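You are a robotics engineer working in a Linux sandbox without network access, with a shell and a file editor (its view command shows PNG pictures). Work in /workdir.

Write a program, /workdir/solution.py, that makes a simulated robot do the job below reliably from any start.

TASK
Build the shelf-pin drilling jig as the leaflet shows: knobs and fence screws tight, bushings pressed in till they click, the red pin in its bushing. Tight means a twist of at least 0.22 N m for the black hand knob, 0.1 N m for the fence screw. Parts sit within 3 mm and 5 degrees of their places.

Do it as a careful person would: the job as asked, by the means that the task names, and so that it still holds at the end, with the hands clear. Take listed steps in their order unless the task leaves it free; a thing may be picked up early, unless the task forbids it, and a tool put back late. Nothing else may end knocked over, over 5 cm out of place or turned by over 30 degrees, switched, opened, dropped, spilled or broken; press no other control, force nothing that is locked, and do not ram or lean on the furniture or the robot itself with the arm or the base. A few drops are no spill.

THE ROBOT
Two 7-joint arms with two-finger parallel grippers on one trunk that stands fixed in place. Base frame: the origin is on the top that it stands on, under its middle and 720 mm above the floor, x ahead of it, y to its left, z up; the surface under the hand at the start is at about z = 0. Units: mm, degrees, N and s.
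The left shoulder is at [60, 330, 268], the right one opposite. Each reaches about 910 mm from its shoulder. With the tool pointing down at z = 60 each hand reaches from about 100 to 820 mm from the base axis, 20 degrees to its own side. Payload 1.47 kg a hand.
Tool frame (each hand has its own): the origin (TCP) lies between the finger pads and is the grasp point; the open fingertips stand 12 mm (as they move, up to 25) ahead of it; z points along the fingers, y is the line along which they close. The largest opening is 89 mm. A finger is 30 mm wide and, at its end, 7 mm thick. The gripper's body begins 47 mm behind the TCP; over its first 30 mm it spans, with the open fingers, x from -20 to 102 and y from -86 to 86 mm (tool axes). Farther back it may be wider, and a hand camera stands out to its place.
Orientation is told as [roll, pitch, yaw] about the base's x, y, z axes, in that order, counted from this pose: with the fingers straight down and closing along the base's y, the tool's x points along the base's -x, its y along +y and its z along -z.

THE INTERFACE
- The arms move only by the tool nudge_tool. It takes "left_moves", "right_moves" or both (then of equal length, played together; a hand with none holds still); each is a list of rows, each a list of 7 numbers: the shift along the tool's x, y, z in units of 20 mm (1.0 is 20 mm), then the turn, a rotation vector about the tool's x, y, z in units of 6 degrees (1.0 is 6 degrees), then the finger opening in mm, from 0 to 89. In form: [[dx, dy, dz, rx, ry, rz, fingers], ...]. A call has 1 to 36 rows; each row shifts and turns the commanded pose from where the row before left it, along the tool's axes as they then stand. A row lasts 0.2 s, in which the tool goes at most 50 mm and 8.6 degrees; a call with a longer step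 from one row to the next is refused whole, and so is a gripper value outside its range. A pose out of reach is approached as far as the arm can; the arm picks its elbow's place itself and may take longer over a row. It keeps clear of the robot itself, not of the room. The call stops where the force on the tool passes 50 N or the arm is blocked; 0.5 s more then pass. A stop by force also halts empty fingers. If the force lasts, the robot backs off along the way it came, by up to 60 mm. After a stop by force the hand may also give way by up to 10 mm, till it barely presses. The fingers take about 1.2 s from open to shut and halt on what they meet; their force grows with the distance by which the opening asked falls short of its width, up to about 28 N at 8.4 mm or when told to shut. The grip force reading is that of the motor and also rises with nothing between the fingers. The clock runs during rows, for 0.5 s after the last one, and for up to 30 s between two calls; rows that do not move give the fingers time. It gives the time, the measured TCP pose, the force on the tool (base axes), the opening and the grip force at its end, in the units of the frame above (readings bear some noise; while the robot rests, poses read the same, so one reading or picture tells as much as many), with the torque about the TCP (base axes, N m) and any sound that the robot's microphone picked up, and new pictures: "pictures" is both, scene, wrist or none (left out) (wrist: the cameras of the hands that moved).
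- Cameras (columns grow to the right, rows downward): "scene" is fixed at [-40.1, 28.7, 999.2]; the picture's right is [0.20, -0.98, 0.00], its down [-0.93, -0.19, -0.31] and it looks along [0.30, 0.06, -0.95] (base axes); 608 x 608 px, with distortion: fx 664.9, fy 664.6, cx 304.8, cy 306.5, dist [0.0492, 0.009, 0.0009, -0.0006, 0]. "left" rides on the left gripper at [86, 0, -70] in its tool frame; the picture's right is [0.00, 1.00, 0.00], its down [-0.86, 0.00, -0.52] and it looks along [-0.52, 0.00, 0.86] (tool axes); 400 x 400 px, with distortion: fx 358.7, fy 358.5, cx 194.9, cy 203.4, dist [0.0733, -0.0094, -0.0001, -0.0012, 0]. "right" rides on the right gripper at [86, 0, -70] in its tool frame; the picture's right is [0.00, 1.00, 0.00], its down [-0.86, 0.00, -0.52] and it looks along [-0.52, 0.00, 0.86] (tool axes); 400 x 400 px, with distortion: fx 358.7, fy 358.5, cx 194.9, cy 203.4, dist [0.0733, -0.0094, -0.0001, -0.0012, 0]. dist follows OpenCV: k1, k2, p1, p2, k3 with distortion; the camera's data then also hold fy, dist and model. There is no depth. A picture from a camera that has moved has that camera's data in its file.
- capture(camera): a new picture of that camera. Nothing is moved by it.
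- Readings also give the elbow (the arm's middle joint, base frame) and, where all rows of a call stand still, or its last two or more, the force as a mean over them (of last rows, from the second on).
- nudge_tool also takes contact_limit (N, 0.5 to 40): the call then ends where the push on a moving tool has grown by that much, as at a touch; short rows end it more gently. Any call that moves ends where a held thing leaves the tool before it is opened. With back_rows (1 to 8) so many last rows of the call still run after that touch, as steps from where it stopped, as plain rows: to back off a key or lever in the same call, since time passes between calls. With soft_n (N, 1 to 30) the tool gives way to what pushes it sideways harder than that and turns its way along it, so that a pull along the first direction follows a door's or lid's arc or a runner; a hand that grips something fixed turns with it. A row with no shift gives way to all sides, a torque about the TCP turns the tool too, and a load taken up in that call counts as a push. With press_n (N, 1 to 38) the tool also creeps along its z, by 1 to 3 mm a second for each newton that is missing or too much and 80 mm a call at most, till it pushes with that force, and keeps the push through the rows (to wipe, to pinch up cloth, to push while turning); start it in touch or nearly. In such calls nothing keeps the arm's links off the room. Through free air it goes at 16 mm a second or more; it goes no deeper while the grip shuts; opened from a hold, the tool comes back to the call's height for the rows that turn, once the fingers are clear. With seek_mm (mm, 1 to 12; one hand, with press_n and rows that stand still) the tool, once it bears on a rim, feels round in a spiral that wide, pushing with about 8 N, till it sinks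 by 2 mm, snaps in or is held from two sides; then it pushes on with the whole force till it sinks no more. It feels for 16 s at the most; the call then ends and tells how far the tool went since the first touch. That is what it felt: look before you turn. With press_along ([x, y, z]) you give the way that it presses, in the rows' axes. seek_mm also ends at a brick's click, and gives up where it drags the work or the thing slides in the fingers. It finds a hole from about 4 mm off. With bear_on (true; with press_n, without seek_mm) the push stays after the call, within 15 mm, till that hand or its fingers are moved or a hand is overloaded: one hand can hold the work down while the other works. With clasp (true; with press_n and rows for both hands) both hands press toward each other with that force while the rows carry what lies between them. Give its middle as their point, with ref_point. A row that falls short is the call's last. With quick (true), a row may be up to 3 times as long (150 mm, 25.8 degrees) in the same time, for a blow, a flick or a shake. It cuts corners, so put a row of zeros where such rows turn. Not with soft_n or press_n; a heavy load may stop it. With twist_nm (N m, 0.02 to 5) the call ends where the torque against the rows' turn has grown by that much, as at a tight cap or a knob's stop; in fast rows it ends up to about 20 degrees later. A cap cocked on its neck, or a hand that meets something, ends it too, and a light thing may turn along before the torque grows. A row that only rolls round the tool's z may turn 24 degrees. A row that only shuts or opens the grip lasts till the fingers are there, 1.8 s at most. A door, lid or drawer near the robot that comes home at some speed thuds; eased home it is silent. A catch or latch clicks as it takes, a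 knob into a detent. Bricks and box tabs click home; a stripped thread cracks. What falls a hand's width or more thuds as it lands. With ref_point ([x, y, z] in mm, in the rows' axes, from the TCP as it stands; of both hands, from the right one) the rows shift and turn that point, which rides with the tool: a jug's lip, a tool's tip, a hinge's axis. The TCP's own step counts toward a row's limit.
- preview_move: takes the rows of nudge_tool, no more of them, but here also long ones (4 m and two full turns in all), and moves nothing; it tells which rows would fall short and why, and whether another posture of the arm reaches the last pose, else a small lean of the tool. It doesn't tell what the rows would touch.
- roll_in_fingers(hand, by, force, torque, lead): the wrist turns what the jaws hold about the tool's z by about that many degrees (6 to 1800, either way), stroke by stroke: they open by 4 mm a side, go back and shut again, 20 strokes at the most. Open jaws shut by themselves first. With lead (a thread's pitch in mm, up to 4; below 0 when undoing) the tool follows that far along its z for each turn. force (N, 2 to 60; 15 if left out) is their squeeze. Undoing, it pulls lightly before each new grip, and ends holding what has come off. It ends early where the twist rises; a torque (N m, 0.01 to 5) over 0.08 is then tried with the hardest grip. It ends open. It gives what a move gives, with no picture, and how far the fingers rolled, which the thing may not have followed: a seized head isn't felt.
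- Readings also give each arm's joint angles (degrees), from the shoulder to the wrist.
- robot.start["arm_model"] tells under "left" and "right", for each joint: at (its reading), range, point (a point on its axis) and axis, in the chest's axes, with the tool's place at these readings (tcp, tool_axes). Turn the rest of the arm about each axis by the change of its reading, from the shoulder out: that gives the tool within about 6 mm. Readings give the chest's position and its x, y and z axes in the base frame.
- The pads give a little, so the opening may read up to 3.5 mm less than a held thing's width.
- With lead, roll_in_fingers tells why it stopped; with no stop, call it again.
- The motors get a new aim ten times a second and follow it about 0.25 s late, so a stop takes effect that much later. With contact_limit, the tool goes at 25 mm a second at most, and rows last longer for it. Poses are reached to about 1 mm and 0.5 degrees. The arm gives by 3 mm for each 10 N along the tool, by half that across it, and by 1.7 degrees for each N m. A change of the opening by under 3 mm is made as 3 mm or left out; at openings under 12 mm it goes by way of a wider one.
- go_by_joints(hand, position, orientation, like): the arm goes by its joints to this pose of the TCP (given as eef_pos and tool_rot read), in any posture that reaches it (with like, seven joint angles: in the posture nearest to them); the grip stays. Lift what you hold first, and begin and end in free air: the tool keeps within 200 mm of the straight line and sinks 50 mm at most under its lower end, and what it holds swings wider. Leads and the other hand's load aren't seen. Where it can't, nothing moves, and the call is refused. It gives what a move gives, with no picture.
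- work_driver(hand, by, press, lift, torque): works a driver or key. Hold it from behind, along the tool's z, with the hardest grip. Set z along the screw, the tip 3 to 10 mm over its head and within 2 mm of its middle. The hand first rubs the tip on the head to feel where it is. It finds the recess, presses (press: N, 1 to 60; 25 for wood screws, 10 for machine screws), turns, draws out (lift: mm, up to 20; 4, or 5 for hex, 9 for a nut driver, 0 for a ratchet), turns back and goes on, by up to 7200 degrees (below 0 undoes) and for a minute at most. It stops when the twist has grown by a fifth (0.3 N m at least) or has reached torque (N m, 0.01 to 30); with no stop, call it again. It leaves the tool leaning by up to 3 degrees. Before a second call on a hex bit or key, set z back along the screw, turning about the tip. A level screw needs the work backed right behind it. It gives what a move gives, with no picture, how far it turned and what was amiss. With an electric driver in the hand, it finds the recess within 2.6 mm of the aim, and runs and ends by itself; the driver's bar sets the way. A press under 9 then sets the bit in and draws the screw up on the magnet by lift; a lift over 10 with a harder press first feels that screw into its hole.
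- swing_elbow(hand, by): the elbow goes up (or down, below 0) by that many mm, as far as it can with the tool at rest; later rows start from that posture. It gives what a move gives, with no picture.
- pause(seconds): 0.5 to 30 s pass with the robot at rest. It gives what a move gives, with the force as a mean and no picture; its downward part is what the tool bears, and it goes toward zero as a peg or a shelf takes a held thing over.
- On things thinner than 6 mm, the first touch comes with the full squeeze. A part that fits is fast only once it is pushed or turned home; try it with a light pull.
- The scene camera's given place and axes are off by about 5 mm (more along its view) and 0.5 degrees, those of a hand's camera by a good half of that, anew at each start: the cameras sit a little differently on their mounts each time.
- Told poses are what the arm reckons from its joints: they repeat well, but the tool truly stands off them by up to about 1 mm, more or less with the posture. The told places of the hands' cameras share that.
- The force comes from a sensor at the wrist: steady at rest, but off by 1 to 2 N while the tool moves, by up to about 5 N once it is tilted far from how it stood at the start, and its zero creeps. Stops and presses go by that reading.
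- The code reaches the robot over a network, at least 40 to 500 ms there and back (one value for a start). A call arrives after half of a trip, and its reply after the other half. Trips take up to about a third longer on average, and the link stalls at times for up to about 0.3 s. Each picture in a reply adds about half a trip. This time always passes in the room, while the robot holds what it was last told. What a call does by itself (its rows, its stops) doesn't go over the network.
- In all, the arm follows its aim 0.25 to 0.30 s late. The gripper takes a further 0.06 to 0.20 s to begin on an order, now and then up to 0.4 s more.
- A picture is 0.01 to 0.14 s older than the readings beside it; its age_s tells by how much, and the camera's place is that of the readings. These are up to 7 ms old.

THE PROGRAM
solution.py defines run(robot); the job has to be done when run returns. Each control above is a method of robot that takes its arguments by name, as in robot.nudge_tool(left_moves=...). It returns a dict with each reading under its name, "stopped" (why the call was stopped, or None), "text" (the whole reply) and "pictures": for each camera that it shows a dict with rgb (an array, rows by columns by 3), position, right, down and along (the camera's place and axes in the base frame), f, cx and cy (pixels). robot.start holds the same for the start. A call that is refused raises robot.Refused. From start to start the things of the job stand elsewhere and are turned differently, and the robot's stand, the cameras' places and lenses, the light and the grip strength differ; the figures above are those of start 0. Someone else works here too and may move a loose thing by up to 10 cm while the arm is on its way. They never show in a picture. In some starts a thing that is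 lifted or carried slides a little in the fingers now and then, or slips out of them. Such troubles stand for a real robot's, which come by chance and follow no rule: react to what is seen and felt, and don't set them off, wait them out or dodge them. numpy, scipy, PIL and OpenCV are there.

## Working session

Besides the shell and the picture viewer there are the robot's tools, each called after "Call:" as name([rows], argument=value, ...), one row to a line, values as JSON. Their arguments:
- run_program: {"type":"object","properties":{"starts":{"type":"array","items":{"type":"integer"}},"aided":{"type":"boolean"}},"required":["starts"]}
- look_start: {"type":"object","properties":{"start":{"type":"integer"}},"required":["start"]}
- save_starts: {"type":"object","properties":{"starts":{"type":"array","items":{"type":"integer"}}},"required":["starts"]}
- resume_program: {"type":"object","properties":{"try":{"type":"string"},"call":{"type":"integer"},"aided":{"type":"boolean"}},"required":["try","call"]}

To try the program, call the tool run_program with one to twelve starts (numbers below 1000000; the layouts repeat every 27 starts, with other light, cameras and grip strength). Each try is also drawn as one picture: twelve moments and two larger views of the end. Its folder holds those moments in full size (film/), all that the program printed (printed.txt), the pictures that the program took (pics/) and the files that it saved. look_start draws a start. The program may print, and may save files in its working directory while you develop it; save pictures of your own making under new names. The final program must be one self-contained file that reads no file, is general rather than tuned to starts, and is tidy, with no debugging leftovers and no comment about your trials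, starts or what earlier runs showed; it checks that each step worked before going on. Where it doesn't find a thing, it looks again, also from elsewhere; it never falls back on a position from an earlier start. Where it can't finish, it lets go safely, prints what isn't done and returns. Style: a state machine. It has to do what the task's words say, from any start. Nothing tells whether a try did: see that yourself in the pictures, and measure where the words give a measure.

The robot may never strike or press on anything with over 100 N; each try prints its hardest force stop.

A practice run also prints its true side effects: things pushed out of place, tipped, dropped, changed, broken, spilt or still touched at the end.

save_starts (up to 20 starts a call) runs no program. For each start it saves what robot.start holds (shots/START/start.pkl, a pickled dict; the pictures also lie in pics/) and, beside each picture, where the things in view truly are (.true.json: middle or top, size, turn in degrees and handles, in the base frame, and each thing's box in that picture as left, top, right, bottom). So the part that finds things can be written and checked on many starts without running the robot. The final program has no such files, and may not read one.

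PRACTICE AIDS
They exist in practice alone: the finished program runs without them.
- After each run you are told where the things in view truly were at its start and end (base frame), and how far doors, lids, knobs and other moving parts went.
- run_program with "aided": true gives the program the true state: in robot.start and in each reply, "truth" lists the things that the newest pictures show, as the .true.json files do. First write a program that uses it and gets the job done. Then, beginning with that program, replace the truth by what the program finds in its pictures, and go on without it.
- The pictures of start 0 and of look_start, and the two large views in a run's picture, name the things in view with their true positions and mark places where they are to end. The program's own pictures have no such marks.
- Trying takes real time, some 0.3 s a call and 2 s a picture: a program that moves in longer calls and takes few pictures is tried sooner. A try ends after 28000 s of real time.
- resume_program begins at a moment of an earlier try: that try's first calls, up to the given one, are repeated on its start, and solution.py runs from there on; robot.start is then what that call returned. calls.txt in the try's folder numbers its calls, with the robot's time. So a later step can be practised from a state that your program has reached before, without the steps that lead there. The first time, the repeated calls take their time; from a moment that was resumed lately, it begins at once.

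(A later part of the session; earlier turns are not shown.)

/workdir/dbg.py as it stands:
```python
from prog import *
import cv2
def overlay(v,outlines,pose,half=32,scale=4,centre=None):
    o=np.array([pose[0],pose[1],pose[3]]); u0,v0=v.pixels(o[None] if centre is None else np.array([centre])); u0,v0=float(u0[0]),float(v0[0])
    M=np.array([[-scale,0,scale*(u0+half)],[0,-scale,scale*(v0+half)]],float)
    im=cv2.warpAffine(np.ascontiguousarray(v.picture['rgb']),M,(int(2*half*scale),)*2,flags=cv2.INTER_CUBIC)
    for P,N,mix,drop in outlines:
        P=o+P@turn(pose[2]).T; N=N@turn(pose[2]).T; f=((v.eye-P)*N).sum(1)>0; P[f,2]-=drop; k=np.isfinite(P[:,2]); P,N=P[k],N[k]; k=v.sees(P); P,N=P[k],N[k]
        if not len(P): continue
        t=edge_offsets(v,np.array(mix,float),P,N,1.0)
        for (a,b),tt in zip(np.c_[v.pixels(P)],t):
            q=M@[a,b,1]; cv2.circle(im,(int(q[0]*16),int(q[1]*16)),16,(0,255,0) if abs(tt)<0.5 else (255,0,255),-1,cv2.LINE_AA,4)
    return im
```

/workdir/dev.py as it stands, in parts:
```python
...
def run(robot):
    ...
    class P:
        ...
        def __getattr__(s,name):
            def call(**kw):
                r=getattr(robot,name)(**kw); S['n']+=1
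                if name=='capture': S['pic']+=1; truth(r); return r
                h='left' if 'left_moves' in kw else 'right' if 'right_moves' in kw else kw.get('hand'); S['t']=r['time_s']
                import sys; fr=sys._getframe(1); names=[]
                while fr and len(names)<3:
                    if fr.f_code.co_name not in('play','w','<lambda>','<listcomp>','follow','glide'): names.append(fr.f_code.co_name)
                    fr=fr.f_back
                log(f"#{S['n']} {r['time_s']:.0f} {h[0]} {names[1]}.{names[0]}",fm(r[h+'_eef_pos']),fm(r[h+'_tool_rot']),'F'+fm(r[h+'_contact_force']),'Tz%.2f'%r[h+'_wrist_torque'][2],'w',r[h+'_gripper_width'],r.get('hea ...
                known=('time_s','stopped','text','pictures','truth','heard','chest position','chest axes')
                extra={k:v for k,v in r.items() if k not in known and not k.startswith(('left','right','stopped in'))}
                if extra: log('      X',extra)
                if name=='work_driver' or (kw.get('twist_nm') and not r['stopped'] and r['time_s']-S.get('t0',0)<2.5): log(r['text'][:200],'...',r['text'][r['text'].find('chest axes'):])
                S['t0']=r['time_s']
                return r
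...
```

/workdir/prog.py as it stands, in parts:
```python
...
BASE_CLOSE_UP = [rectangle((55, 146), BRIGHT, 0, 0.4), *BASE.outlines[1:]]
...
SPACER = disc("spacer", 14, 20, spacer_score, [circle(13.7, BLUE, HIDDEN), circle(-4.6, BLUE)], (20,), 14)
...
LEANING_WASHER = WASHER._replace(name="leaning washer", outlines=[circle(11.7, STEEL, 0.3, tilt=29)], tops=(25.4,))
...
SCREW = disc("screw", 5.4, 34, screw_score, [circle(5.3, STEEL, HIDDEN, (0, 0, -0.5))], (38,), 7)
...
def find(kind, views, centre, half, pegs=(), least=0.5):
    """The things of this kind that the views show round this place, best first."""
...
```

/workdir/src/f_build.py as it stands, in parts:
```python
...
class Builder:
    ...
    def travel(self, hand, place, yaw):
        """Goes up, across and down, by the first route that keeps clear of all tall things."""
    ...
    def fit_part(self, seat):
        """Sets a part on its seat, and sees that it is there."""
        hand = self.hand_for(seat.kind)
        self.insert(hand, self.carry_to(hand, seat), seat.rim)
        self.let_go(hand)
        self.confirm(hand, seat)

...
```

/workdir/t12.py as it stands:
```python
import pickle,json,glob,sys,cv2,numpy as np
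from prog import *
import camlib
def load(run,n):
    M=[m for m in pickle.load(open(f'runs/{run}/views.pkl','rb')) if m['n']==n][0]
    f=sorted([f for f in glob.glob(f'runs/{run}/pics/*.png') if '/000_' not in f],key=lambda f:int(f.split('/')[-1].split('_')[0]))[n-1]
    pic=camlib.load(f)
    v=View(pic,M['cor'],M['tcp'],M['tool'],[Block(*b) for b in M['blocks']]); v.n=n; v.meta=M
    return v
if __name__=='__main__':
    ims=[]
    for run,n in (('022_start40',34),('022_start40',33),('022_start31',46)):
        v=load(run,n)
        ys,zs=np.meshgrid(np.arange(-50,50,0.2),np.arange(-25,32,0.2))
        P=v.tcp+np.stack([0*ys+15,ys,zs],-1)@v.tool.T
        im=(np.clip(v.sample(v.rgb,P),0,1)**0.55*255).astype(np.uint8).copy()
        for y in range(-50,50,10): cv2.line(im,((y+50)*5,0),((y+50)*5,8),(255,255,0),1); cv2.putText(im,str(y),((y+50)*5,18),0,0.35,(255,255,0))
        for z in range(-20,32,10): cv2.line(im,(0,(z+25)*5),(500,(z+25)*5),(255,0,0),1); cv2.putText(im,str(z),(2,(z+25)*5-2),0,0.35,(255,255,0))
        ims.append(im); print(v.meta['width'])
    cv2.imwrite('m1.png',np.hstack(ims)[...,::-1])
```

Call:
run_program(starts=[56,62,70,77], aided=true)

```text
start 56: the program ran to its end; ended at 1307 s after 699 calls; force stops 0; side effects: none; picture: runs/031_start56/film.png
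truly, at the start (base frame, mm): jig base middle [270.0, 60.0, 37.0], turned -90.0 degrees; guide bar middle [371.0, 55.0, 9.0], turned -89.0 degrees; jig fence middle [445.0, 31.0, 10.0], turned -96.0 degrees; jig spacer middle [373.0, 258.0, 10.0], turned -86.0 degrees; fender washer middle [257.0, -184.0, 19.0], turned -92.0 degrees; jig spacer middle [503.0, 317.0, 10.0], turned -93.0 degrees; fender washer middle [254.0, -225.0, 29.0], turned -90.0 degrees; index pin middle [306.0, -245.0, 26.0], turned -90.0 degrees; drill bushing middle [254.0, 365.0, 21.0], turned -90.0 degrees; drill bushing middle [254.0, 315.0, 21.0], turned -90.0 degrees; drill bushing middle [254.0, 265.0, 21.0], turned -90.0 degrees; drill bushing middle [306.0, 365.0, 21.0], turned -90.0 degrees; drill bushing middle [306.0, 315.0, 21.0], turned -90.0 degrees; drill bushing middle [306.0, 265.0, 21.0], turned -90.0 degrees; black hand knob middle [451.0, 220.0, 11.0], turned -89.0 degrees; fence screw middle [306.0, -145.0, 21.0], turned -90.0 degrees
truly, at the end (base frame, mm): jig base middle [271.0, 58.0, 37.0], turned -93.0 degrees; guide bar middle [248.0, 59.0, 47.0], turned -93.0 degrees; jig fence middle [296.0, 57.0, 24.0], turned -93.0 degrees; index pin middle [253.0, 139.0, 59.0], turned -93.0 degrees; drill bushing middle [251.0, 107.0, 53.0], turned -93.0 degrees; drill bushing middle [246.0, 11.0, 53.0], turned -93.0 degrees; drill bushing middle [244.0, -21.0, 53.0], turned -93.0 degrees; drill bushing middle [249.0, 75.0, 53.0], turned -91.0 degrees; drill bushing middle [253.0, 139.0, 53.0], turned -93.0 degrees; drill bushing middle [247.0, 43.0, 53.0], turned -91.0 degrees; black hand knob middle [242.0, -65.0, 69.0], turned -127.0 degrees; fence screw middle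 [305.0, -145.0, 21.0], turned -90.0 degrees; black hand knob middle [255.0, 185.0, 69.0], turned -117.0 degrees; fence screw middle [306.0, -195.0, 21.0], turned -90.0 degrees; pressure bar middle [283.0, 520.0, 15.0], turned -90.0 degrees; maple strip middle [280.0, 570.0, 16.0], turned -91.0 degrees
fit fence 1: the left hand was stopped on its way
fit fence 1: the fence is lost
set screw 1: the right hand did not get to its place
set screw 1: the right hand did not get to its place
set screw 1: the right hand did not get to its place
set screw 1: the right hand did not get to its place
set screw 1: the right hand did not get to its place
Not done: "set screw 1" and all that follows it.
calls 699 t 1307.4 cpu 29

start 62: the program ran to its end; ended at 1423 s after 776 calls; force stops 2, the hardest at 50 N; side effects: none; picture: runs/031_start62/film.png
truly, at the start (base frame, mm): jig base middle [270.0, 60.0, 37.0], turned -90.0 degrees; guide bar middle [385.0, 32.0, 9.0], turned -90.0 degrees; jig fence middle [440.0, 55.0, 10.0], turned -91.0 degrees; jig spacer middle [424.0, 216.0, 10.0], turned -109.0 degrees; fender washer middle [250.0, -181.0, 24.0], turned -101.0 degrees; jig spacer middle [368.0, 292.0, 10.0], turned -116.0 degrees; fender washer middle [254.0, -225.0, 29.0], turned -90.0 degrees; index pin middle [306.0, -245.0, 26.0], turned -90.0 degrees; drill bushing middle [254.0, 365.0, 21.0], turned -90.0 degrees; drill bushing middle [254.0, 315.0, 21.0], turned -90.0 degrees; drill bushing middle [254.0, 265.0, 21.0], turned -90.0 degrees; drill bushing middle [306.0, 365.0, 21.0], turned -90.0 degrees; drill bushing middle [306.0, 315.0, 21.0], turned -90.0 degrees; drill bushing middle [306.0, 265.0, 21.0], turned -90.0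 degrees; black hand knob middle [368.0, 221.0, 11.0], turned -91.0 degrees; fence screw middle [306.0, -145.0, 21.0], turned -90.0 degrees
truly, at the end (base frame, mm): jig base middle [277.0, 67.0, 37.0], turned -88.0 degrees; guide bar middle [255.0, 65.0, 47.0], turned -88.0 degrees; jig fence middle [302.0, 67.0, 24.0], turned -89.0 degrees; fender washer middle [258.0, -59.0, 57.0], turned -70.0 degrees; index pin middle [252.0, 145.0, 59.0], turned -90.0 degrees; drill bushing middle [256.0, 17.0, 53.0], turned -88.0 degrees; drill bushing middle [254.0, 81.0, 53.0], turned -89.0 degrees; drill bushing middle [257.0, -15.0, 53.0], turned -87.0 degrees; drill bushing middle [255.0, 49.0, 53.0], turned -89.0 degrees; drill bushing middle [253.0, 113.0, 53.0], turned -89.0 degrees; drill bushing middle [252.0, 145.0, 53.0], turned -88.0 degrees; black hand knob middle [251.0, 191.0, 69.0], turned -126.0 degrees; fence screw middle [304.0, -3.0, 27.0], turned -88.0 degrees; black hand knob middle [258.0, -59.0, 69.0], turned -95.0 degrees; fence screw middle [300.0, 137.0, 27.0], turned -88.0 degrees; pressure bar middle [283.0, 520.0, 15.0], turned -90.0 degrees
fit washer 2: the washer is not where it was
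fit washer 2: the washer is not where it was
set screw 2: the jig is not where it was
set screw 2: the screw is not on its seat
set screw 2: the screw is not where it was
set screw 2: no screw is in sight
set screw 2: the fingers missed the screw
Not done: "set screw 2" and all that follows it.
calls 776 t 1422.7 cpu 65

start 70: the program ran to its end; ended at 1217 s after 672 calls; force stops 0; side effects: none; picture: runs/031_start70/film.png
truly, at the start (base frame, mm): jig base middle [270.0, 60.0, 37.0], turned -90.0 degrees; guide bar middle [368.0, 70.0, 9.0], turned -92.0 degrees; jig fence middle [430.0, 29.0, 10.0], turned -88.0 degrees; jig spacer middle [370.0, 295.0, 10.0], turned -105.0 degrees; fender washer middle [254.0, -165.0, 29.0], turned -90.0 degrees; jig spacer middle [370.0, 383.0, 10.0], turned -69.0 degrees; fender washer middle [254.0, -225.0, 29.0], turned -90.0 degrees; index pin middle [306.0, -245.0, 26.0], turned -90.0 degrees; drill bushing middle [254.0, 365.0, 21.0], turned -90.0 degrees; drill bushing middle [254.0, 315.0, 21.0], turned -90.0 degrees; drill bushing middle [254.0, 265.0, 21.0], turned -90.0 degrees; drill bushing middle [306.0, 365.0, 21.0], turned -90.0 degrees; drill bushing middle [306.0, 315.0, 21.0], turned -90.0 degrees; drill bushing middle [306.0, 265.0, 21.0], turned -90.0 degrees; black hand knob middle [431.0, 247.0, 11.0], turned -100.0 degrees; fence screw middle [306.0, -145.0, 21.0], turned -90.0 degrees
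truly, at the end (base frame, mm): jig base middle [274.0, 57.0, 37.0], turned -91.0 degrees; guide bar middle [252.0, 57.0, 47.0], turned -91.0 degrees; jig fence middle [299.0, 56.0, 24.0], turned -91.0 degrees; index pin middle [254.0, 136.0, 59.0], turned -91.0 degrees; drill bushing middle [250.0, -23.0, 53.0], turned -91.0 degrees; drill bushing middle [251.0, 9.0, 53.0], turned -89.0 degrees; drill bushing middle [252.0, 41.0, 53.0], turned -91.0 degrees; drill bushing middle [252.0, 73.0, 53.0], turned -92.0 degrees; drill bushing middle [253.0, 105.0, 53.0], turned -92.0 degrees; drill bushing middle [253.0, 137.0, 53.0], turned -92.0 degrees; black hand knob middle [249.0, -67.0, 69.0], turned -133.0 degrees; fence screw middle [306.0, -145.0, 21.0], turned -91.0 degrees; black hand knob middle [254.0, 182.0, 69.0], turned -109.0 degrees; fence screw middle [306.0, -195.0, 21.0], turned -90.0 degrees; pressure bar middle [283.0, 520.0, 15.0], turned -90.0 degrees; maple strip middle [280.0, 570.0, 16.0], turned -91.0 degrees
fit fence 1: the left hand was stopped on its way
fit fence 1: the fence is lost
set screw 1: the right hand did not get to its place
set screw 1: the right hand did not get to its place
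set screw 1: the right hand did not get to its place
set screw 1: the right hand did not get to its place
set screw 1: the right hand did not get to its place
Not done: "set screw 1" and all that follows it.
calls 672 t 1217.1 cpu 27

start 77: the program ran to its end; ended at 1884 s after 1002 calls; force stops 0; side effects: none; picture: runs/031_start77/film.png
truly, at the start (base frame, mm): jig base middle [270.0, 60.0, 37.0], turned -90.0 degrees; guide bar middle [385.0, 69.0, 9.0], turned -89.0 degrees; jig fence middle [440.0, 55.0, 10.0], turned -91.0 degrees; jig spacer middle [363.0, 253.0, 10.0], turned -117.0 degrees; fender washer middle [248.0, -186.0, 19.0], turned -96.0 degrees; jig spacer middle [375.0, 353.0, 10.0], turned -88.0 degrees; fender washer middle [254.0, -225.0, 29.0], turned -90.0 degrees; index pin middle [306.0, -245.0, 26.0], turned -90.0 degrees; drill bushing middle [254.0, 365.0, 21.0], turned -90.0 degrees; drill bushing middle [254.0, 315.0, 21.0], turned -90.0 degrees; drill bushing middle [254.0, 265.0, 21.0], turned -90.0 degrees; drill bushing middle [306.0, 365.0, 21.0], turned -90.0 degrees; drill bushing middle [306.0, 315.0, 21.0], turned -90.0 degrees; drill bushing middle [306.0, 265.0, 21.0], turned -90.0 degrees; black hand knob middle [421.0, 271.0, 11.0], turned -85.0 degrees; fence screw middle [306.0, -145.0, 21.0], turned -90.0 degrees
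truly, at the end (base frame, mm): jig base middle [268.0, 66.0, 37.0], turned -94.0 degrees; guide bar middle [246.0, 67.0, 47.0], turned -94.0 degrees; jig fence middle [293.0, 64.0, 24.0], turned -94.0 degrees; index pin middle [252.0, 147.0, 59.0], turned -94.0 degrees; drill bushing middle [240.0, -13.0, 53.0], turned -95.0 degrees; drill bushing middle [243.0, 19.0, 53.0], turned -95.0 degrees; drill bushing middle [252.0, 147.0, 53.0], turned -95.0 degrees; drill bushing middle [247.0, 83.0, 53.0], turned -95.0 degrees; drill bushing middle [245.0, 51.0, 53.0], turned -95.0 degrees; drill bushing middle [249.0, 115.0, 53.0], turned -95.0 degrees; black hand knob middle [237.0, -57.0, 69.0], turned -126.0 degrees; fence screw middle [288.0, -6.0, 21.0], turned -169.0 degrees; black hand knob middle [255.0, 193.0, 69.0], turned -138.0 degrees; fence screw middle [298.0, 134.0, 21.0], turned -167.0 degrees; pressure bar middle [283.0, 520.0, 15.0], turned -90.0 degrees; maple strip middle [280.0, 570.0, 16.0], turned -91.0 degrees
fit washer 2: the washer does not get to the tray's corner
start knob 1: the fingers missed the knob
start knob 2: no knob is in sight
The jig is built.
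calls 1002 t 1884.0 cpu 67
```

```bash
cd /workdir; cat > tr.sh <<'E'
#!/bin/bash
# tr.sh run from to [exclude] : compact trace
sed -n "/== $2/,/== ${3:-zzzz}/p" /workdir/runs/$1/trace.txt | grep -v "${4:-\.settle\|travel.move\|^   look\|^      T}" | sed 's/STOP stopped in row/STOP/; s/(.* hand): the force on the tool changed.*/touch/; s/-0.0 /0 /g; s/ 0.0 / 0 /g; s/\[0.0 /[0 /g; s/ Tz-\?0.0[012]//; s/\[-\?0\(\.[0-5]\)\? -\?0\(\.[0-5]\)\? \(-\?[0-9.]*\)\] F/y\3 F/; s/ F\[-\?0\(\.[0-9]\)\? -\?0\(\.[0-9]\)\? -\?0\(\.[0-9]\)\?\]//' | cut -c1-${W:-150}
E
W=220 ./tr.sh 031_start56 "fit fence" zzz "\.settle\|^   look\|^      T [^j]\|find [^sf]" | head -60
```

```text
== fit fence 1 call 610 t 1150.3
#611 1156 r travel.move [299.5 -539.4 318.2] y-90.4 w 26.8  
#612 1162 l travel.move [295.9 56.9 160.8] y-93.2 Tz0.03 w 59.6  
   fit sight_jig [87] [271.51 58.09 -2.99 18.00] d [0.77 0.49 0.08] 1.00
#614 1164 l travel.move [445.6 32.3 160.2] y-95.5 w 30.4  
#616 1166 l travel.move [445.7 32.1 94.9] y-95.5 Tz0.03 w 30.4  
   fit fence/examine [88, 89] [445.40 31.28 -5.49 20.00] d [-0.80 -0.29 0.00] 0.85
#618 1168 l settle.move [445.4 32.2 55.1] y-95.5 Tz0.03 w 30.4  
#619 1170 l take.slide [445.5 31.3 33.5] y-95.5 w 30.4  
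#620 1172 l take.grip [445.5 31.3 33.8] y-95.5 Tz0.07 w 20.0  
#621 1174 l take.slide [445.4 31.8 59.1] y-95.5 w 20.0  
#622 1176 l travel.move [315.4 54.8 160.1] y-93.6 w 0 thud STOP 7 (left hand): the held thing left the tool; the commanded pose is now the measured one
!! fit fence 1 Trouble('the left hand was stopped on its way')
== fit fence 1 call 622 t 1175.8
#623 1177 l travel.move [296.3 57.9 159.6] y-93.0 w 0  
      T jig fence [384.0, 45.0, 10.0] -94.0 0
   fit sight_jig [90] [271.13 58.11 -3.01 18.00] d [-0.38 0.02 -0.02] 1.00
!! fit fence 1 Trouble('the fence is lost')
#625 1180 l travel.move [329.8 180.9 319.9] y-90.1 w 88.8  
#627 1185 l travel.move [276.1 427.2 320.3] y-90.1 w 88.8  
#629 1187 l travel.move [377.2 428.5 320.6] y-89.8 w 88.8  
#631 1190 l travel.move [377.4 218.5 320.3] y-89.8 w 88.8  
#633 1191 l travel.move [307.5 217.5 319.8] y-89.8 w 88.8  
#635 1195 l travel.move [300.6 541.2 320.3] y-90.3 w 88.8  
#636 1200 r travel.move [358.8 -101.4 319.4] y-90.0 w 88.8  
#638 1202 r travel.move [259.1 -131.7 319.6] y-90.0 w 88.8  
   find fence [94, 95] [385.1 44.6 -4.0 20.0] 1.00*0.71 [230.8 121.5 -3.2 20.0] 0.91*0.51 [225.8 28.8 -3.0 20.0] 0.92*0.49 [223.6 -13.2 -3.2 20.0] 0.79*0.46
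   find screw [96, 97] [304.4 -144.6 0 38.0] 0.86*0.86 [304.8 -195.1 0 38.0] 0.91*0.79 [254.1 -221.7 0 38.0] 0.48*0.62
== fit fence 1 call 639 t 1201.8
#640 1210 r travel.move [299.0 -538.6 318.1] y-90.1 w 88.8  
#641 1215 l travel.move [296.9 57.6 160.1] y-93.0 Tz0.03 w 60.0  
   fit sight_jig [98] [271.35 58.08 -2.93 18.00] d [-0.72 0.06 0.03] 0.74
#643 1218 l travel.move [386.3 45.6 160.1] y-94.1 w 30.8  
#645 1220 l travel.move [385.2 45.4 95.3] y-94.1 Tz0.03 w 30.8  
   fit fence/examine [99, 100] [384.37 44.90 -4.05 20.00] d [-0.74 0.34 -0.01] 0.92
#647 1221 l settle.move [384.2 45.8 54.8] y-94.1 w 30.8  
#648 1224 l take.slide [384.7 45.6 32.9] y-94.1 w 30.8  
#649 1226 l take.grip [384.7 45.9 32.7] y-94.0 Tz0.03 w 20.0  
#650 1228 l take.slide [384.4 46.0 58.2] y-94.0 w 20.0  
#651 1230 l travel.move [296.1 57.1 160.7] y-92.9 Tz0.03 w 20.0  
      T jig fence [296.0, 56.0, 138.0] -93.0 0
   fit sight_jig [101] [271.15 58.09 -3.09 18.00] d [-0.20 0.01 -0.16] 0.94
   fit fence/carry_to [101] [296.29 56.21 -2.92 148.00] d [0.13 -0.07 -0.02] 0.72
#653 1233 l settle.move [295.8 58.3 60.9] y-92.9 w 20.0  
#657 1240 l insert.slide [296.3 57.7 47.1] y-93.2 Tz0.09 w 20.0  STOP 19 touch
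#658 1241 l let_go.grip [296.3 57.7 47.0] y-93.2 Tz0.03 w 29.2  
#659 1242 l let_go.slide [296.1 58.1 67.1] y-93.2 w 29.2  
#660 1244 l let_go.slide [296.3 57.9 160.5] y-93.1 Tz0.03 w 29.2  
#661 1245 l travel.move [296.0 57.6 160.4] y-93.2 w 29.2  
      T jig fence [296.0, 57.0, 24.0] -93.0 0
   fit sight_jig [102] [271.29 57.74 -2.93 18.00] d [0.14 -0.36 0.16] 0.71
   fit fence/confirm [102] [296.26 56.42 -3.14 34.00] d [0.00 -0.04 -0.21] 0.94
== set screw 1 call 662 t 1244.8
#663 1250 l travel.move [299.0 541.0 319.1] y-90.0 w 29.2  
#664 1254 r travel.move [304.3 -143.8 160.1] y-90.0 w 21.2  
#666 1255 r travel.move [304.1 -143.5 112.5] y-90.0 w 21.2  
   find screw [103, 104] [304.8 -145.0 0 38.0] 0.82*0.74
#668 1257 r settle.move [306.1 -143.9 73.1] y-90.0 w 21.2  
#670 1260 r take.slide [305.7 -144.3 55.9] y-90.0 w 21.2  
#671 1262 r take.grip [305.7 -144.3 56.0] y-90.0 w 10.8  
```

```bash
cd /workdir && W=200 ./tr.sh 031_start56 "set screw 1" zzz "^   look\|^      T [^f]\|find [^sf]" | sed -n 8,32p; W=200 ./tr.sh 031_start70 "fit fence 1" zzz "\.settle\|^   look\|^      T [^j]\|find [^sf]" | grep -B2 -A4 "left the tool"
```

```text
#670 1260 r take.slide [305.7 -144.3 55.9] y-90.0 w 21.2  
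#671 1262 r take.grip [305.7 -144.3 56.0] y-90.0 w 10.8  
#672 1264 r take.slide [305.3 -144.5 80.6] y-90.0 w 10.8  
#673 1267 r travel.move [300.6 127.6 161.5] y-92.9 w 10.8  
      T fence screw [300.0, 127.0, 126.0] -93.0 0
   fit sight_jig [105] [270.47 57.30 -3.02 18.00] d [-0.82 -0.44 -0.09] 0.93
   fit screw/carry_to [105] [299.96 127.09 -2.90 143.50] d [0.00 0.00 0.00] 0.00
   fit carry_to [105] [299.43 125.74 -3.02 34.00] d [0.31 -0.15 0.00] 1.00
#675 1269 r settle.move [301.4 127.0 122.9] y-93.4 w 10.8  
!! set screw 1 OutOfReach('the right hand did not get to its place')
#676 1270 r free_hands.slide [301.6 126.6 159.0] y-93.4 w 10.8  
== set screw 1 call 676 t 1270.4
#677 1272 r travel.move [299.2 126.3 160.5] y-92.9 w 10.8  
      T fence screw [299.0, 126.0, 126.0] -93.0 1
   fit sight_jig [106] [270.18 57.22 -3.07 18.00] d [-0.29 -0.08 -0.05] 0.94
   fit screw/carry_to [106] [298.85 126.11 -2.90 142.50] d [0.00 0.00 0.00] 0.00
   fit carry_to [106] [299.17 125.83 -3.07 34.00] d [0.27 0.05 0.00] 1.00
#679 1273 r settle.move [301.0 125.8 134.5] y-93.0 w 10.8  
!! set screw 1 OutOfReach('the right hand did not get to its place')
#680 1274 r free_hands.slide [301.5 125.4 159.9] y-93.0 w 10.8  
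== set screw 1 call 680 t 1274.3
#681 1275 r travel.move [299.6 126.2 160.0] y-93.1 w 10.8  
      T fence screw [299.0, 126.0, 125.0] -93.0 1
   fit sight_jig [107] [270.11 57.33 -3.13 18.00] d [-0.07 0.11 -0.06] 0.92
   fit screw/carry_to [107] [298.91 125.90 -3.10 142.00] d [0.00 0.00 0.00] 0.00
#591 1067 l take.grip [429.3 28.8 33.5] y-88.4 F[-0.1 -0.2 1.4] w 20.0  
#592 1069 l take.slide [429.4 28.9 58.9] y-88.4 w 20.0  
#593 1071 l travel.move [413.0 31.7 159.9] y-88.5 w 0  STOP 4 (left hand): the held thing left the tool; the commanded pose is now the measured one
!! fit fence 1 Trouble('the left hand was stopped on its way')
== fit fence 1 call 593 t 1070.7
#594 1073 l travel.move [294.7 54.9 159.9] y-90.8 F[0 0.2 1.0] w 0  
      T jig fence [422.0, 28.0, 10.0] -88.0 90
```

```bash
cd /workdir && W=170 ./tr.sh 031_start62 "set screw 2" zzz "\.settle\|^   look\|^      T [^f]\|find [^s]" | head -34; grep -n "force on the tool pass\|STOP.*50" runs/031_start62/trace.txt | cut -c1-220; W=170 ./tr.sh 031_start62 "fit washer 2" "start knob" "\.settle\|travel.move\|^      T [^f]\|find [^w]\|fit parts" | head -50
```

```text
== set screw 2 call 674 t 1249.2
#675 1252 r travel.move [306.9 -144.4 160.3] y-89.7 w 22.8  
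      X {'stops so far': '2, the hardest at 50 N'}
#677 1254 r travel.move [305.3 -144.8 113.6] y-89.7 w 22.8  
      X {'stops so far': '2, the hardest at 50 N'}
   find screw [109, 110] [305.0 -143.8 0 38.0] 0.82*0.84
#679 1256 r settle.move [306.0 -143.6 73.4] y-90.2 w 22.8  
      X {'stops so far': '2, the hardest at 50 N'}
      X {'stops so far': '2, the hardest at 50 N'}
#681 1259 r take.slide [306.1 -144.2 55.9] y-90.3 w 22.8  
      X {'stops so far': '2, the hardest at 50 N'}
#682 1260 r take.grip [306.3 -144.3 55.9] y-90.0 w 10.9  
      X {'stops so far': '2, the hardest at 50 N'}
#683 1262 r take.slide [306.3 -143.7 81.3] y-90.0 w 10.9  
      X {'stops so far': '2, the hardest at 50 N'}
#684 1264 r travel.move [305.0 -1.9 160.3] y-87.9 w 10.9  
      X {'stops so far': '2, the hardest at 50 N'}
      T fence screw [305.0, -3.0, 126.0] -88.0 0
   fit sight_jig [111] [275.82 67.84 1.63 18.00] d [-1.40 -0.05 -0.33] 0.54
#686 1267 r travel.move [276.8 127.8 319.6] y-90.0 w 10.9  
      X {'stops so far': '2, the hardest at 50 N'}
      T fence screw [276.0, 127.0, 285.0] -90.0 1
#688 1271 r travel.move [305.5 -12.1 159.2] y-88.1 w 10.9  
      X {'stops so far': '2, the hardest at 50 N'}
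      T fence screw [305.0, -13.0, 125.0] -88.0 1
   fit sight_jig [113] [276.33 56.72 1.72 18.00] d [-0.91 -0.03 -0.23] 0.39
#690 1274 r travel.move [275.5 116.8 320.5] y-89.9 w 10.9  
      X {'stops so far': '2, the hardest at 50 N'}
      T fence screw [275.0, 116.0, 286.0] -90.0 1
#692 1278 r travel.move [306.2 -32.3 159.7] y-88.1 w 10.9  
      X {'stops so far': '2, the hardest at 50 N'}
      T fence screw [306.0, -33.0, 125.0] -88.0 0
   fit sight_jig [115] [276.70 37.49 1.77 18.00] d [-0.91 -0.03 -0.10] 0.41
#694 1281 r travel.move [276.5 96.9 319.9] y-89.9 w 10.9  
660:#492 904 l press.slide [246.9 -17.8 89.6] [0.1 0.4 -90.8] F[0.0 0.0 0.8] Tz0.00 w 0.0 snap STOP stopped in row 14 (left hand): the force on the tool passed its limit at 50 N (the readings are from after the stop); th
719:#516 944 l press.slide [250.7 15.3 89.5] [-0.2 0.3 -91.2] F[-1.1 1.8 3.7] Tz-0.01 w 0.0 snap STOP stopped in row 15 (left hand): the force on the tool passed its limit at 50 N (the readings are from after the stop); 
== fit washer 2 call 166 t 300.4
   look 37
   look 38
   find washer [37, 38]
!! fit washer 2 Trouble('the washer is not where it was')
#171 305 r free_hands.grip [250.1 -181.6 100.4] y-100.2 w 43.5  
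#172 307 r free_hands.slide [250.5 -181.6 160.0] y-100.2 w 43.5  
   look 39
   look 40
   look 41
   look 42
   look 43
   look 44
   look 45
   look 46
   find washer [45, 46] [250.0 -180.9 -97.3 25.4]L 0.82*0.73
== fit washer 2 call 190 t 337.6
   look 47
   look 48
   find washer [47, 48]
!! fit washer 2 Trouble('the washer is not where it was')
#195 354 r free_hands.grip [250.7 -181.7 100.9] y-97.0 w 44.4  
#196 356 r free_hands.slide [250.5 -181.5 160.4] y-97.0 w 44.4  
   look 49
   look 50
   look 51
   look 52
   look 53
   look 54
   look 55
   find washer [54, 55] [249.4 -180.9 -99.8 25.4]L 0.88*0.89
== fit washer 2 call 212 t 382.2
   look 56
   look 57
   find washer [56, 57] [249.4 -180.9 -99.7 25.4]L 0.55*0.56
#217 399 r settle.move [250.5 -181.1 59.4] y-99.6 w 34.0  
#218 401 r take.slide [250.5 -181.3 45.6] y-99.6 w 34.0  
#219 402 r take.grip [250.5 -181.3 45.6] y-99.6 w 24.0  
#220 404 r take.slide [250.4 -181.4 71.0] y-99.6 w 24.0  
#222 411 r lay_flat.slide [247.6 -254.8 45.1] y-90.2 w 24.0  STOP 17 touch
#223 412 r let_go.grip [247.6 -254.8 45.1] y-90.2 w 32.8  
#224 413 r let_go.slide [246.7 -255.0 65.8] y-90.2 w 32.8  
#225 414 r let_go.slide [246.8 -255.0 65.7] y-90.2 w 32.8  
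      T fender washer [248.0, -254.0, 19.0] -92.0 0
   look 58
   look 59
   find washer [58, 59] [246.8 -253.3 0 20.0] 1.00*0.98
#230 419 r push.move [269.4 -241.9 93.2] y-41.8 w 0  
#231 421 r settle.move [269.7 -241.5 57.9] y-41.9 w 0  
#235 427 r push.slide [268.8 -242.2 42.6] y-41.9 w 0  STOP 17 touch
```

```bash
cd /workdir && sed -i "s/not k.startswith(('left','right','stopped in'))/not k.startswith(('left','right','stop'))/" dev.py; cat > t16.py <<'E'
from t12 import *
from dbg import overlay
ims=[]
for n in (37,38,47,48):
    v=load('031_start62',n); ims.append(overlay(v,LEANING_WASHER.outlines,(249.4,-180.9,-99.7,25.4),50,2.4))
v=load('031_start62',111); a=overlay(v,BASE_CLOSE_UP,(275.82,67.84,1.63,18),200,1.2,centre=v.eye+200*v.axes[:,2])
v=load('031_start70',88); b=overlay(v,[],(0,0,0,0),200,1.2,centre=v.eye+200*v.axes[:,2])
cv2.imwrite('m1.png',np.hstack([np.vstack([np.hstack(ims[:2]),np.hstack(ims[2:])]),a,b])[...,::-1])
E
grep "fit fence/examine" runs/031_start70/trace.txt; python t16.py; W=120 ./tr.sh 031_start77 "fit washer 2" "start knob" "\.settle\|move\|^      T [^f]\|find [^w]\|fit parts\|^   look\|push.slide" | head -60
```

```text
   fit fence/examine [76, 77] [429.15 29.23 1.65 20.00] d [-0.40 -0.06 -0.01] 0.99
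   fit fence/examine [87, 88] [421.66 28.80 2.02 20.00] d [-0.35 0.32 -0.01] 0.75
== fit washer 2 call 175 t 318.6
   find washer [41, 42] [248.0 -185.2 0 20.0] 0.96*0.98
#183 332 r fetch_washer.push [222.8 -186.6 39.2] y-107.5 F[-0.9 1.3 0.8] Tz0.03 w 0  STOP 3 touch
#184 333 r fetch_washer.push [220.9 -186.2 48.5] y-107.5 w 0  
   find washer [43, 44] [247.9 -185.1 0 20.0] 0.95*0.98
#193 348 r fetch_washer.push [223.0 -186.6 39.9] y-107.0 w 0  STOP 3 touch
#194 350 r fetch_washer.push [220.9 -185.5 48.5] y-107.1 w 0  
   find washer [45, 46] [248.0 -185.2 0 20.0] 0.91*0.98
#206 367 r fetch_washer.push [223.8 -187.1 41.0] y-107.4 F[-0.3 0.3 1.5] w 0  STOP 3 touch
#207 368 r fetch_washer.push [222.0 -186.8 48.3] y-107.5 w 0  
   find washer [47, 48] [248.1 -185.2 0 20.0] 0.91*0.98
#216 383 r fetch_washer.push [222.8 -186.6 39.6] y-107.6 w 0  STOP 3 touch
#217 384 r fetch_washer.push [221.2 -186.0 48.3] y-107.6 w 0  
   find washer [49, 50] [247.9 -185.1 0 20.0] 0.95*0.98
#229 402 r fetch_washer.push [222.5 -186.6 39.5] y-107.5 w 0  STOP 3 touch
#230 403 r fetch_washer.push [221.4 -186.2 48.0] y-107.5 w 0  
   find washer [51, 52] [248.0 -185.3 0 20.0] 0.95*0.98
#239 418 r fetch_washer.push [223.0 -187.1 40.0] y-107.3 F[-0.5 0.9 1.1] w 0  STOP 3 touch
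#240 419 r fetch_washer.push [221.0 -185.5 48.7] y-107.3 w 0  
   find washer [53, 54] [247.8 -185.3 0 20.0] 0.93*0.98
#250 435 r fetch_washer.push [222.8 -187.3 38.9] y-107.2 F[-0.3 1.0 0.4] w 0  STOP 3 touch
#251 436 r fetch_washer.push [221.2 -186.9 48.8] y-107.2 w 0  
   find washer [55, 56] [247.9 -185.1 0 20.0] 0.95*0.98
#261 452 r fetch_washer.push [224.0 -187.6 41.0] y-107.0 w 0  STOP 3 touch
#262 453 r fetch_washer.push [222.0 -186.5 48.4] y-107.0 w 0  
   find washer [57, 58] [247.9 -185.2 0 20.0] 0.95*0.98
#271 468 r fetch_washer.push [223.0 -186.4 39.9] y-107.2 w 0  STOP 3 touch
#272 469 r fetch_washer.push [220.6 -185.6 48.6] y-107.2 w 0  
   find washer [59, 60] [247.9 -185.1 0 20.0] 0.91*0.98
#281 484 r fetch_washer.push [224.3 -187.7 41.3] y-106.9 w 0  STOP 4 touch
#282 485 r fetch_washer.push [222.5 -186.9 47.8] y-106.9 w 0  
   find washer [61, 62] [247.9 -185.2 0 20.0] 0.92*0.98
#291 500 r fetch_washer.push [223.8 -186.8 40.9] y-107.5 w 0  STOP 3 touch
#292 501 r fetch_washer.push [221.3 -185.4 48.3] y-107.5 w 0  
   find washer [63, 64] [248.0 -185.0 0 20.0] 0.93*0.97
#301 515 r fetch_washer.push [223.0 -186.3 39.8] y-107.1 F[-0.3 1.2 0.9] Tz0.03 w 0  STOP 3 touch
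#302 517 r fetch_washer.push [221.1 -186.1 48.5] y-107.2 w 0  
!! fit washer 2 Trouble("the washer does not get to the tray's corner")
#304 519 r free_hands.grip [221.3 -185.8 92.7] y-107.2 F[1.0 0.2 -0.2] w 10.0  
#305 521 r free_hands.slide [221.0 -185.7 159.1] y-107.2 w 10.0  
   find washer [70, 71] [248.2 -185.4 0 20.0] 0.96*0.95
== fit washer 2 call 321 t 549.0
   find washer [72, 73] [247.8 -185.1 0 20.0] 0.93*0.98
#331 574 r fetch_washer.push [223.5 -186.4 40.3] y-106.9 F[0.5 0.8 1.0] w 0  STOP 3 touch
#332 576 r fetch_washer.push [221.7 -186.1 47.9] y-107.4 w 0  
   find washer [74, 75] [247.8 -185.2 0 20.0] 0.96*0.98
#344 593 r fetch_washer.push [223.9 -186.9 40.7] y-107.4 F[0.4 0.9 1.4] w 0  STOP 3 touch
#345 594 r fetch_washer.push [221.7 -185.8 48.2] y-107.4 F[1.0 0.3 0.1] w 0  
   find washer [76, 77] [248.1 -185.2 0 20.0] 0.95*0.96
#354 608 r fetch_washer.push [224.0 -187.1 41.2] y-107.7 F[0.5 0.9 1.5] w 0  STOP 3 touch
#355 610 r fetch_washer.push [221.6 -186.8 48.2] y-107.8 F[1.1 0 0.1] w 0  
   find washer [78, 79] [248.0 -185.1 0 20.0] 0.92*0.97
#364 624 r fetch_washer.push [223.3 -186.8 40.5] y-107.2 F[0.3 0.6 1.5] w 0  STOP 3 touch
#365 626 r fetch_washer.push [221.3 -185.7 49.0] y-107.3 w 0  
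   find washer [80, 81] [247.9 -185.2 0 20.0] 0.98*0.98
#374 640 r fetch_washer.push [224.8 -187.1 41.7] y-107.3 F[1.1 0.9 2.3] w 0  STOP 4 touch
#375 642 r fetch_washer.push [222.2 -186.1 47.5] y-107.3 F[1.3 0.2 0.1] w 0  
      T fender washer [250.0, -186.0, 19.0] -95.0 0
   find washer [82, 83] [249.8 -185.4 0 20.0] 0.89*0.97
#384 659 r fetch_washer.push [254.6 -195.2 43.1] y-108.3 F[-0.1 -0.5 4.0] w 0  STOP 18 touch
```

View /workdir/m1.png

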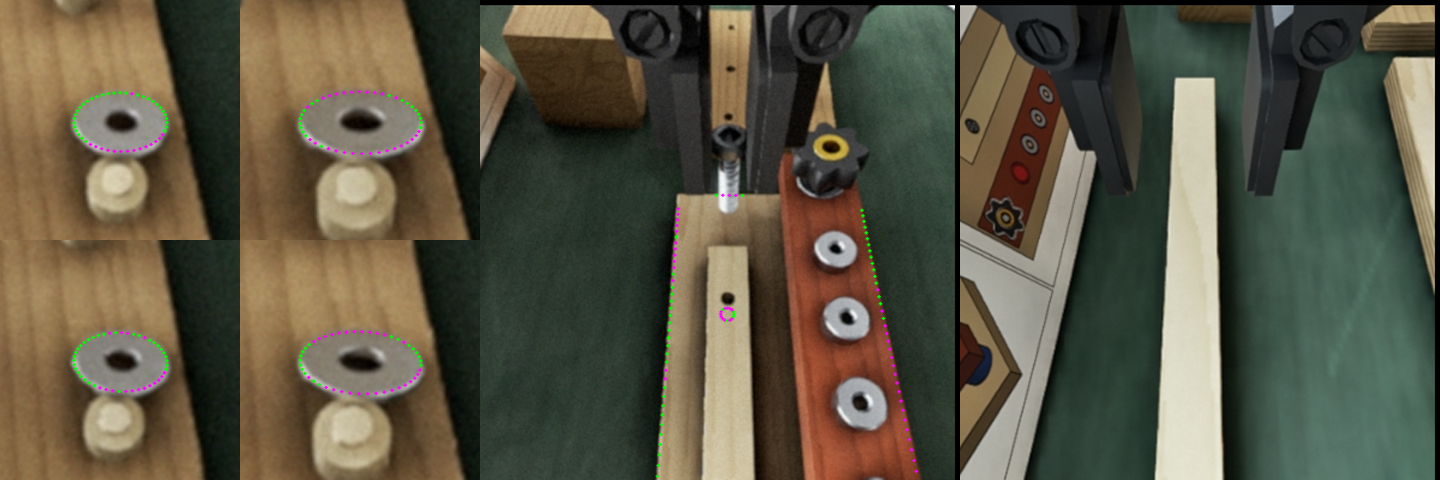

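```bash
cd /workdir && cat > solution.py <<'E'
import numpy as np
def run(robot):
    def show(r,tag):
        print(tag,r['right_eef_pos'],r['right_joint angles'],r['right_elbow'],{k:v for k,v in r.items() if 'short' in k or 'allow' in k or 'stop' in k})
    r=robot.nudge_tool(right_moves=[[0,0,0,0,0,0,0]]); show(r,'at'); print(r['left_eef_pos'],r['left_elbow'])
    rows=[[0,0,0.7,0,0,0,0]]*5
    p=robot.preview_move(right_moves=rows); print(p['text'][-600:])
    r=robot.nudge_tool(right_moves=rows); show(r,'down'); print(r['text'][r['text'].find('chest axes'):])
    r=robot.nudge_tool(right_moves=[[0,0,-(160-r['right_eef_pos'][2])/100,0,0,0,0]]*5); show(r,'up')
    for by in (60,-120):
        try:
            r=robot.swing_elbow(hand='right',by=by); show(r,'swing'); p=robot.preview_move(right_moves=rows); print(p['text'][-300:])
        except robot.Refused as e: print(e)
    m=robot.start.get('arm_model'); print([j['range'] for j in m['right']['joints']] if m and 'joints' in m['right'] else m)
E
```

```text
(no output)
```

Call:
resume_program(try="031_start56", call=673)

```text
start 56: the program ran to its end; ended at 1274 s after 8 calls; force stops 0; side effects: sj screw0 is still touched; picture: runs/032_start56/film.png
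truly, at the start (base frame, mm): jig base middle [270.0, 60.0, 37.0], turned -90.0 degrees; guide bar middle [371.0, 55.0, 9.0], turned -89.0 degrees; jig fence middle [445.0, 31.0, 10.0], turned -96.0 degrees; jig spacer middle [373.0, 258.0, 10.0], turned -86.0 degrees; fender washer middle [257.0, -184.0, 19.0], turned -92.0 degrees; jig spacer middle [503.0, 317.0, 10.0], turned -93.0 degrees; fender washer middle [254.0, -225.0, 29.0], turned -90.0 degrees; index pin middle [306.0, -245.0, 26.0], turned -90.0 degrees; drill bushing middle [254.0, 365.0, 21.0], turned -90.0 degrees; drill bushing middle [254.0, 315.0, 21.0], turned -90.0 degrees; drill bushing middle [254.0, 265.0, 21.0], turned -90.0 degrees; drill bushing middle [306.0, 365.0, 21.0], turned -90.0 degrees; drill bushing middle [306.0, 315.0, 21.0], turned -90.0 degrees; drill bushing middle [306.0, 265.0, 21.0], turned -90.0 degrees; black hand knob middle [451.0, 220.0, 11.0], turned -89.0 degrees; fence screw middle [306.0, -145.0, 21.0], turned -90.0 degrees
truly, at the end (base frame, mm): jig base middle [271.0, 58.0, 37.0], turned -93.0 degrees; guide bar middle [248.0, 59.0, 47.0], turned -93.0 degrees; jig fence middle [296.0, 57.0, 24.0], turned -93.0 degrees; jig spacer middle [255.0, 185.0, 28.0], turned -89.0 degrees; fender washer middle [255.0, 184.0, 57.0], turned -38.0 degrees; jig spacer middle [242.0, -66.0, 28.0], turned -86.0 degrees; index pin middle [253.0, 139.0, 59.0], turned -93.0 degrees; drill bushing middle [251.0, 107.0, 53.0], turned -93.0 degrees; drill bushing middle [246.0, 11.0, 53.0], turned -93.0 degrees; drill bushing middle [244.0, -21.0, 53.0], turned -93.0 degrees; drill bushing middle [249.0, 75.0, 53.0], turned -91.0 degrees; drill bushing middle [253.0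, 139.0, 53.0], turned -93.0 degrees; drill bushing middle [247.0, 43.0, 53.0], turned -91.0 degrees; black hand knob middle [242.0, -65.0, 69.0], turned -127.0 degrees; fence screw middle [302.0, 126.0, 126.0], turned -93.0 degrees; black hand knob middle [255.0, 185.0, 69.0], turned -117.0 degrees
egrees; another posture of the arm reaches the last pose)
down [302.3, 126.6, 126.2] [175.3, -60.1, -93.1, 110.3, -62.8, 77.0, 15.1] [319.0, -299.0, 412.0] {'stopped': None, "right joints allow a turn about the tool's z of": [160.0, -190.0]}
chest axes: [[1.0, 0.0, 0.0], [0.0, 1.0, 0.0], [0.0, 0.0, 1.0]]
up [303.0, 126.6, 160.9] [174.5, -57.7, -89.8, 108.3, -59.4, 80.0, 13.6] [312.1, -300.9, 425.1] {'stopped': None, "right joints allow a turn about the tool's z of": [160.0, -190.0]}
swing [301.8, 126.3, 160.7] [175.1, -46.3, -96.9, 109.6, -49.3, 71.2, 8.5] [280.0, -297.0, 466.0] {'stopped': None}
right hand would fall short: row 5 (row 5: joint 1 at its end (1 is at the shoulder); short by 15.0 mm and 0.0 degrees; another posture of the arm reaches the last pose)
swing [301.8, 126.4, 160.8] [175.2, -66.9, -84.4, 107.7, -66.7, 87.6, 17.0] [330.9, -300.0, 387.9] {'stopped': None}
right hand would fall short: row 5 (row 5: joint 1 at its end (1 is at the shoulder); short by 15.0 mm and 0.0 degrees; another posture of the arm reaches the last pose)
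{'left': {'at': [-45.29, -30.72, 20.08, 129.72, 10.25, 79.56, 150.42], 'range': [[-175.0, 175.0], [-116.0, 118.0], [-175.0, 175.0], [-3.0, 181.0], [-175.0, 175.0], [-95.0, 178.0], [-175.0, 175.0]], 'point': [[60.0, 330.0, 0.0], [60.0, 330.0, 0.0], [-45.3, 223.6, 251.9], [-2.7, 241.1, 277.1], [308.7, 402.9, 290.4], [308.7, 402.9, 290.4], [374.8, 440.6, 193.4]], 'axis': [[0.0, 0.0, -1.0], [-0.7107, 0.7035, 0.0], [0.3594, 0.363, -0.8597], [-0.4598, 0.8705, 0.1754], [-0.8543, -0.4876, 0.1803], [-0.4956, 0.8685, 0.0004], [-0.0005, -0.0008, 1.0]], 'slides': [False, False, False, False, False, False, False], 'tcp': [374.8, 440.8, 43.6], 'tool_axes': [[-1.0, -0.0023, -0.0005], [-0.0023, 1.0, 0.0008], [0.0005, 0.0008, -1.0]]}, 'right': {'at': [41.19, 17.84, 4.83, 90.63, -1.5, 71.64, -133.72], 'range': [[-175.0, 175.0], [-116.0, 118.0], [-175.0, 175.0], [-3.0, 181.0], [-175.0, 175.0], [-95.0, 178.0], [-175.0, 175.0]], 'point': [[60.0, -330.0, 0.0], [60.0, -330.0, 0.0], [127.6, -270.9, 278.9], [162.1, -234.8, 262.9], [405.1, 16.4, 228.3], [405.1, 16.4, 228.3], [457.5, 71.3, 131.2]], 'axis': [[0.0, 0.0, 1.0], [-0.6586, 0.7525, 0.0], [0.2306, 0.2018, 0.9519], [-0.7166, 0.697, 0.0258], [0.6557, 0.6858, -0.3158], [-0.7226, 0.6913, 0.001], [-0.0013, 0.0, -1.0]], 'slides': [False, False, False, False, False, False, False], 'tcp': [457.3, 71.3, -18.6], 'tool_axes': [[-1.0, 0.0002, 0.0013], [0.0002, 1.0, 0.0], [-0.0013, 0.0, -1.0]]}}
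```

```bash
cd /workdir; grep "find knob\|T black\|^!! start\|^== start" runs/031_start77/trace.txt | cut -c1-150 | tail -16; grep -h "^!!" runs/031_start*/trace.txt | wc -l; for r in 56 62 70 77; do grep "confirm" runs/031_start$r/trace.txt | awk '{printf "%s:%s ", $2,$NF}' | sed 's/.confirm//g'; echo; grep "fit sight_jig" runs/031_start$r/trace.txt | awk '{printf "%s ", $NF}'; echo; done
```

```text
== start knob 1 call 465 t 792.9
   find knob [99, 100] [363.7 409.5 0.0 22.5] 0.74*0.85
!! start knob 1 Trouble('the fingers missed the knob')
   find knob [102, 103, 104, 105] [421.8 272.7 0.0 22.5] 0.97*0.77
== start knob 1 call 493 t 840.7
   find knob [108, 109] [421.8 271.3 0.0 22.5] 0.88*0.81
      T black hand knob [248.0, -62.0, 137.0] -86.0 0
      T black hand knob [248.0, -64.0, 76.0] 34.0 0
== start knob 2 call 515 t 895.7
!! start knob 2 Trouble('no knob is in sight')
   find knob [113, 114, 115, 116] [350.2 466.9 0.0 22.5] 1.00*0.81
== start knob 2 call 530 t 919.6
   find knob [119, 120] [349.7 465.0 0.0 22.5] 0.81*0.84
      T black hand knob [247.0, -63.0, 69.0] -122.0 0
      T black hand knob [238.0, -56.0, 69.0] -125.0 0
      T black hand knob [238.0, -57.0, 69.0] -125.0 0
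24
spacer:0.54 spacer:0.54 guide:0.85 washer:1.00 washer:0.93 knob:1.00 knob:1.00 pin:0.89 fence:0.94 
0.98 0.96 1.00 1.00 1.00 1.00 0.95 0.98 0.99 1.00 0.95 0.99 0.99 0.99 0.99 0.99 0.99 0.97 1.00 1.00 0.97 0.98 0.99 0.94 0.98 1.00 1.00 0.74 0.94 0.71 0.93 0.94 0.92 0.98 0.67 
spacer:0.46 spacer:0.58 guide:0.90 washer:0.96 washer:0.98 knob:1.00 knob:0.98 pin:0.86 fence:0.85 screw:0.45 screw:0.27 
0.99 0.96 1.00 0.99 0.99 1.00 0.96 0.99 1.00 0.99 0.99 0.99 0.99 0.99 0.99 0.99 0.90 1.00 0.97 0.99 0.99 1.00 0.83 0.94 0.95 0.95 1.00 0.63 0.95 1.00 0.54 0.39 0.41 0.49 1.00 1.00 
spacer:0.52 spacer:0.46 guide:0.90 washer:0.96 washer:1.00 knob:1.00 knob:1.00 pin:0.86 fence:0.75 
0.98 0.96 1.00 1.00 1.00 1.00 0.92 0.91 0.95 1.00 0.98 0.95 0.94 0.98 0.99 0.93 0.99 0.98 0.92 0.99 0.95 0.98 0.99 0.99 0.98 0.99 1.00 0.99 1.00 0.61 0.76 1.00 0.66 1.00 1.00 1.00 
spacer:0.44 spacer:0.50 guide:0.91 washer:1.00 washer:0.98 knob:1.00 knob:1.00 pin:0.81 fence:0.91 screw:0.55 screw:0.55 
0.98 0.96 1.00 0.98 0.97 0.93 0.89 1.00 1.00 1.00 0.99 1.00 0.89 0.93 0.98 0.92 0.99 0.86 0.95 0.88 0.84 0.89 0.86 0.96 0.98 0.98 0.85 0.93 0.72 0.70 0.98 0.94 0.97 1.00 
```

```bash
cd /workdir && grep -h "screw/confirm\|spacer/confirm" runs/031_start62/trace.txt runs/031_start77/trace.txt | cut -c1-100; cat > t16.py <<'E'
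from t12 import *
from dbg import overlay
import re
ims=[]
for run in ('031_start62','031_start77'):
    row=[]
    for l in open(f'runs/{run}/trace.txt'):
        m=re.match(r'   fit (screw|spacer)/confirm \[(\d+)\] \[(.*?)\]',l)
        if m:
            v=load(run,int(m[2])); K=SCREW if m[1]=='screw' else SPACER
            row.append(overlay(v,K.outlines,np.array(m[3].split(),float),*((25,6) if K is SCREW else (50,3))))
    ims.append(np.hstack(row))
cv2.imwrite('m1.png',np.vstack(ims)[...,::-1])
E
python t16.py
```

```text
   fit spacer/confirm [23] [247.88 -64.16 0.12 38.00] d [-0.08 0.75 0.00] 0.46
   fit spacer/confirm [27] [247.02 185.82 0.10 38.00] d [-0.70 -0.12 0.00] 0.58
   fit screw/confirm [108] [299.76 139.32 1.96 44.00] d [-0.05 0.62 0.00] 0.45
   fit screw/confirm [120] [303.66 -1.19 1.81 44.00] d [0.10 1.06 0.00] 0.27
   fit spacer/confirm [23] [248.43 -62.92 -0.36 38.00] d [-0.09 0.49 0.00] 0.44
   fit spacer/confirm [31] [248.42 187.76 -0.30 38.00] d [0.13 -0.40 0.00] 0.50
   fit screw/confirm [158] [299.26 136.83 -3.56 44.00] d [0.52 1.63 0.00] 0.55
   fit screw/confirm [162] [289.90 -3.41 -3.65 44.00] d [0.65 1.38 0.00] 0.55
```

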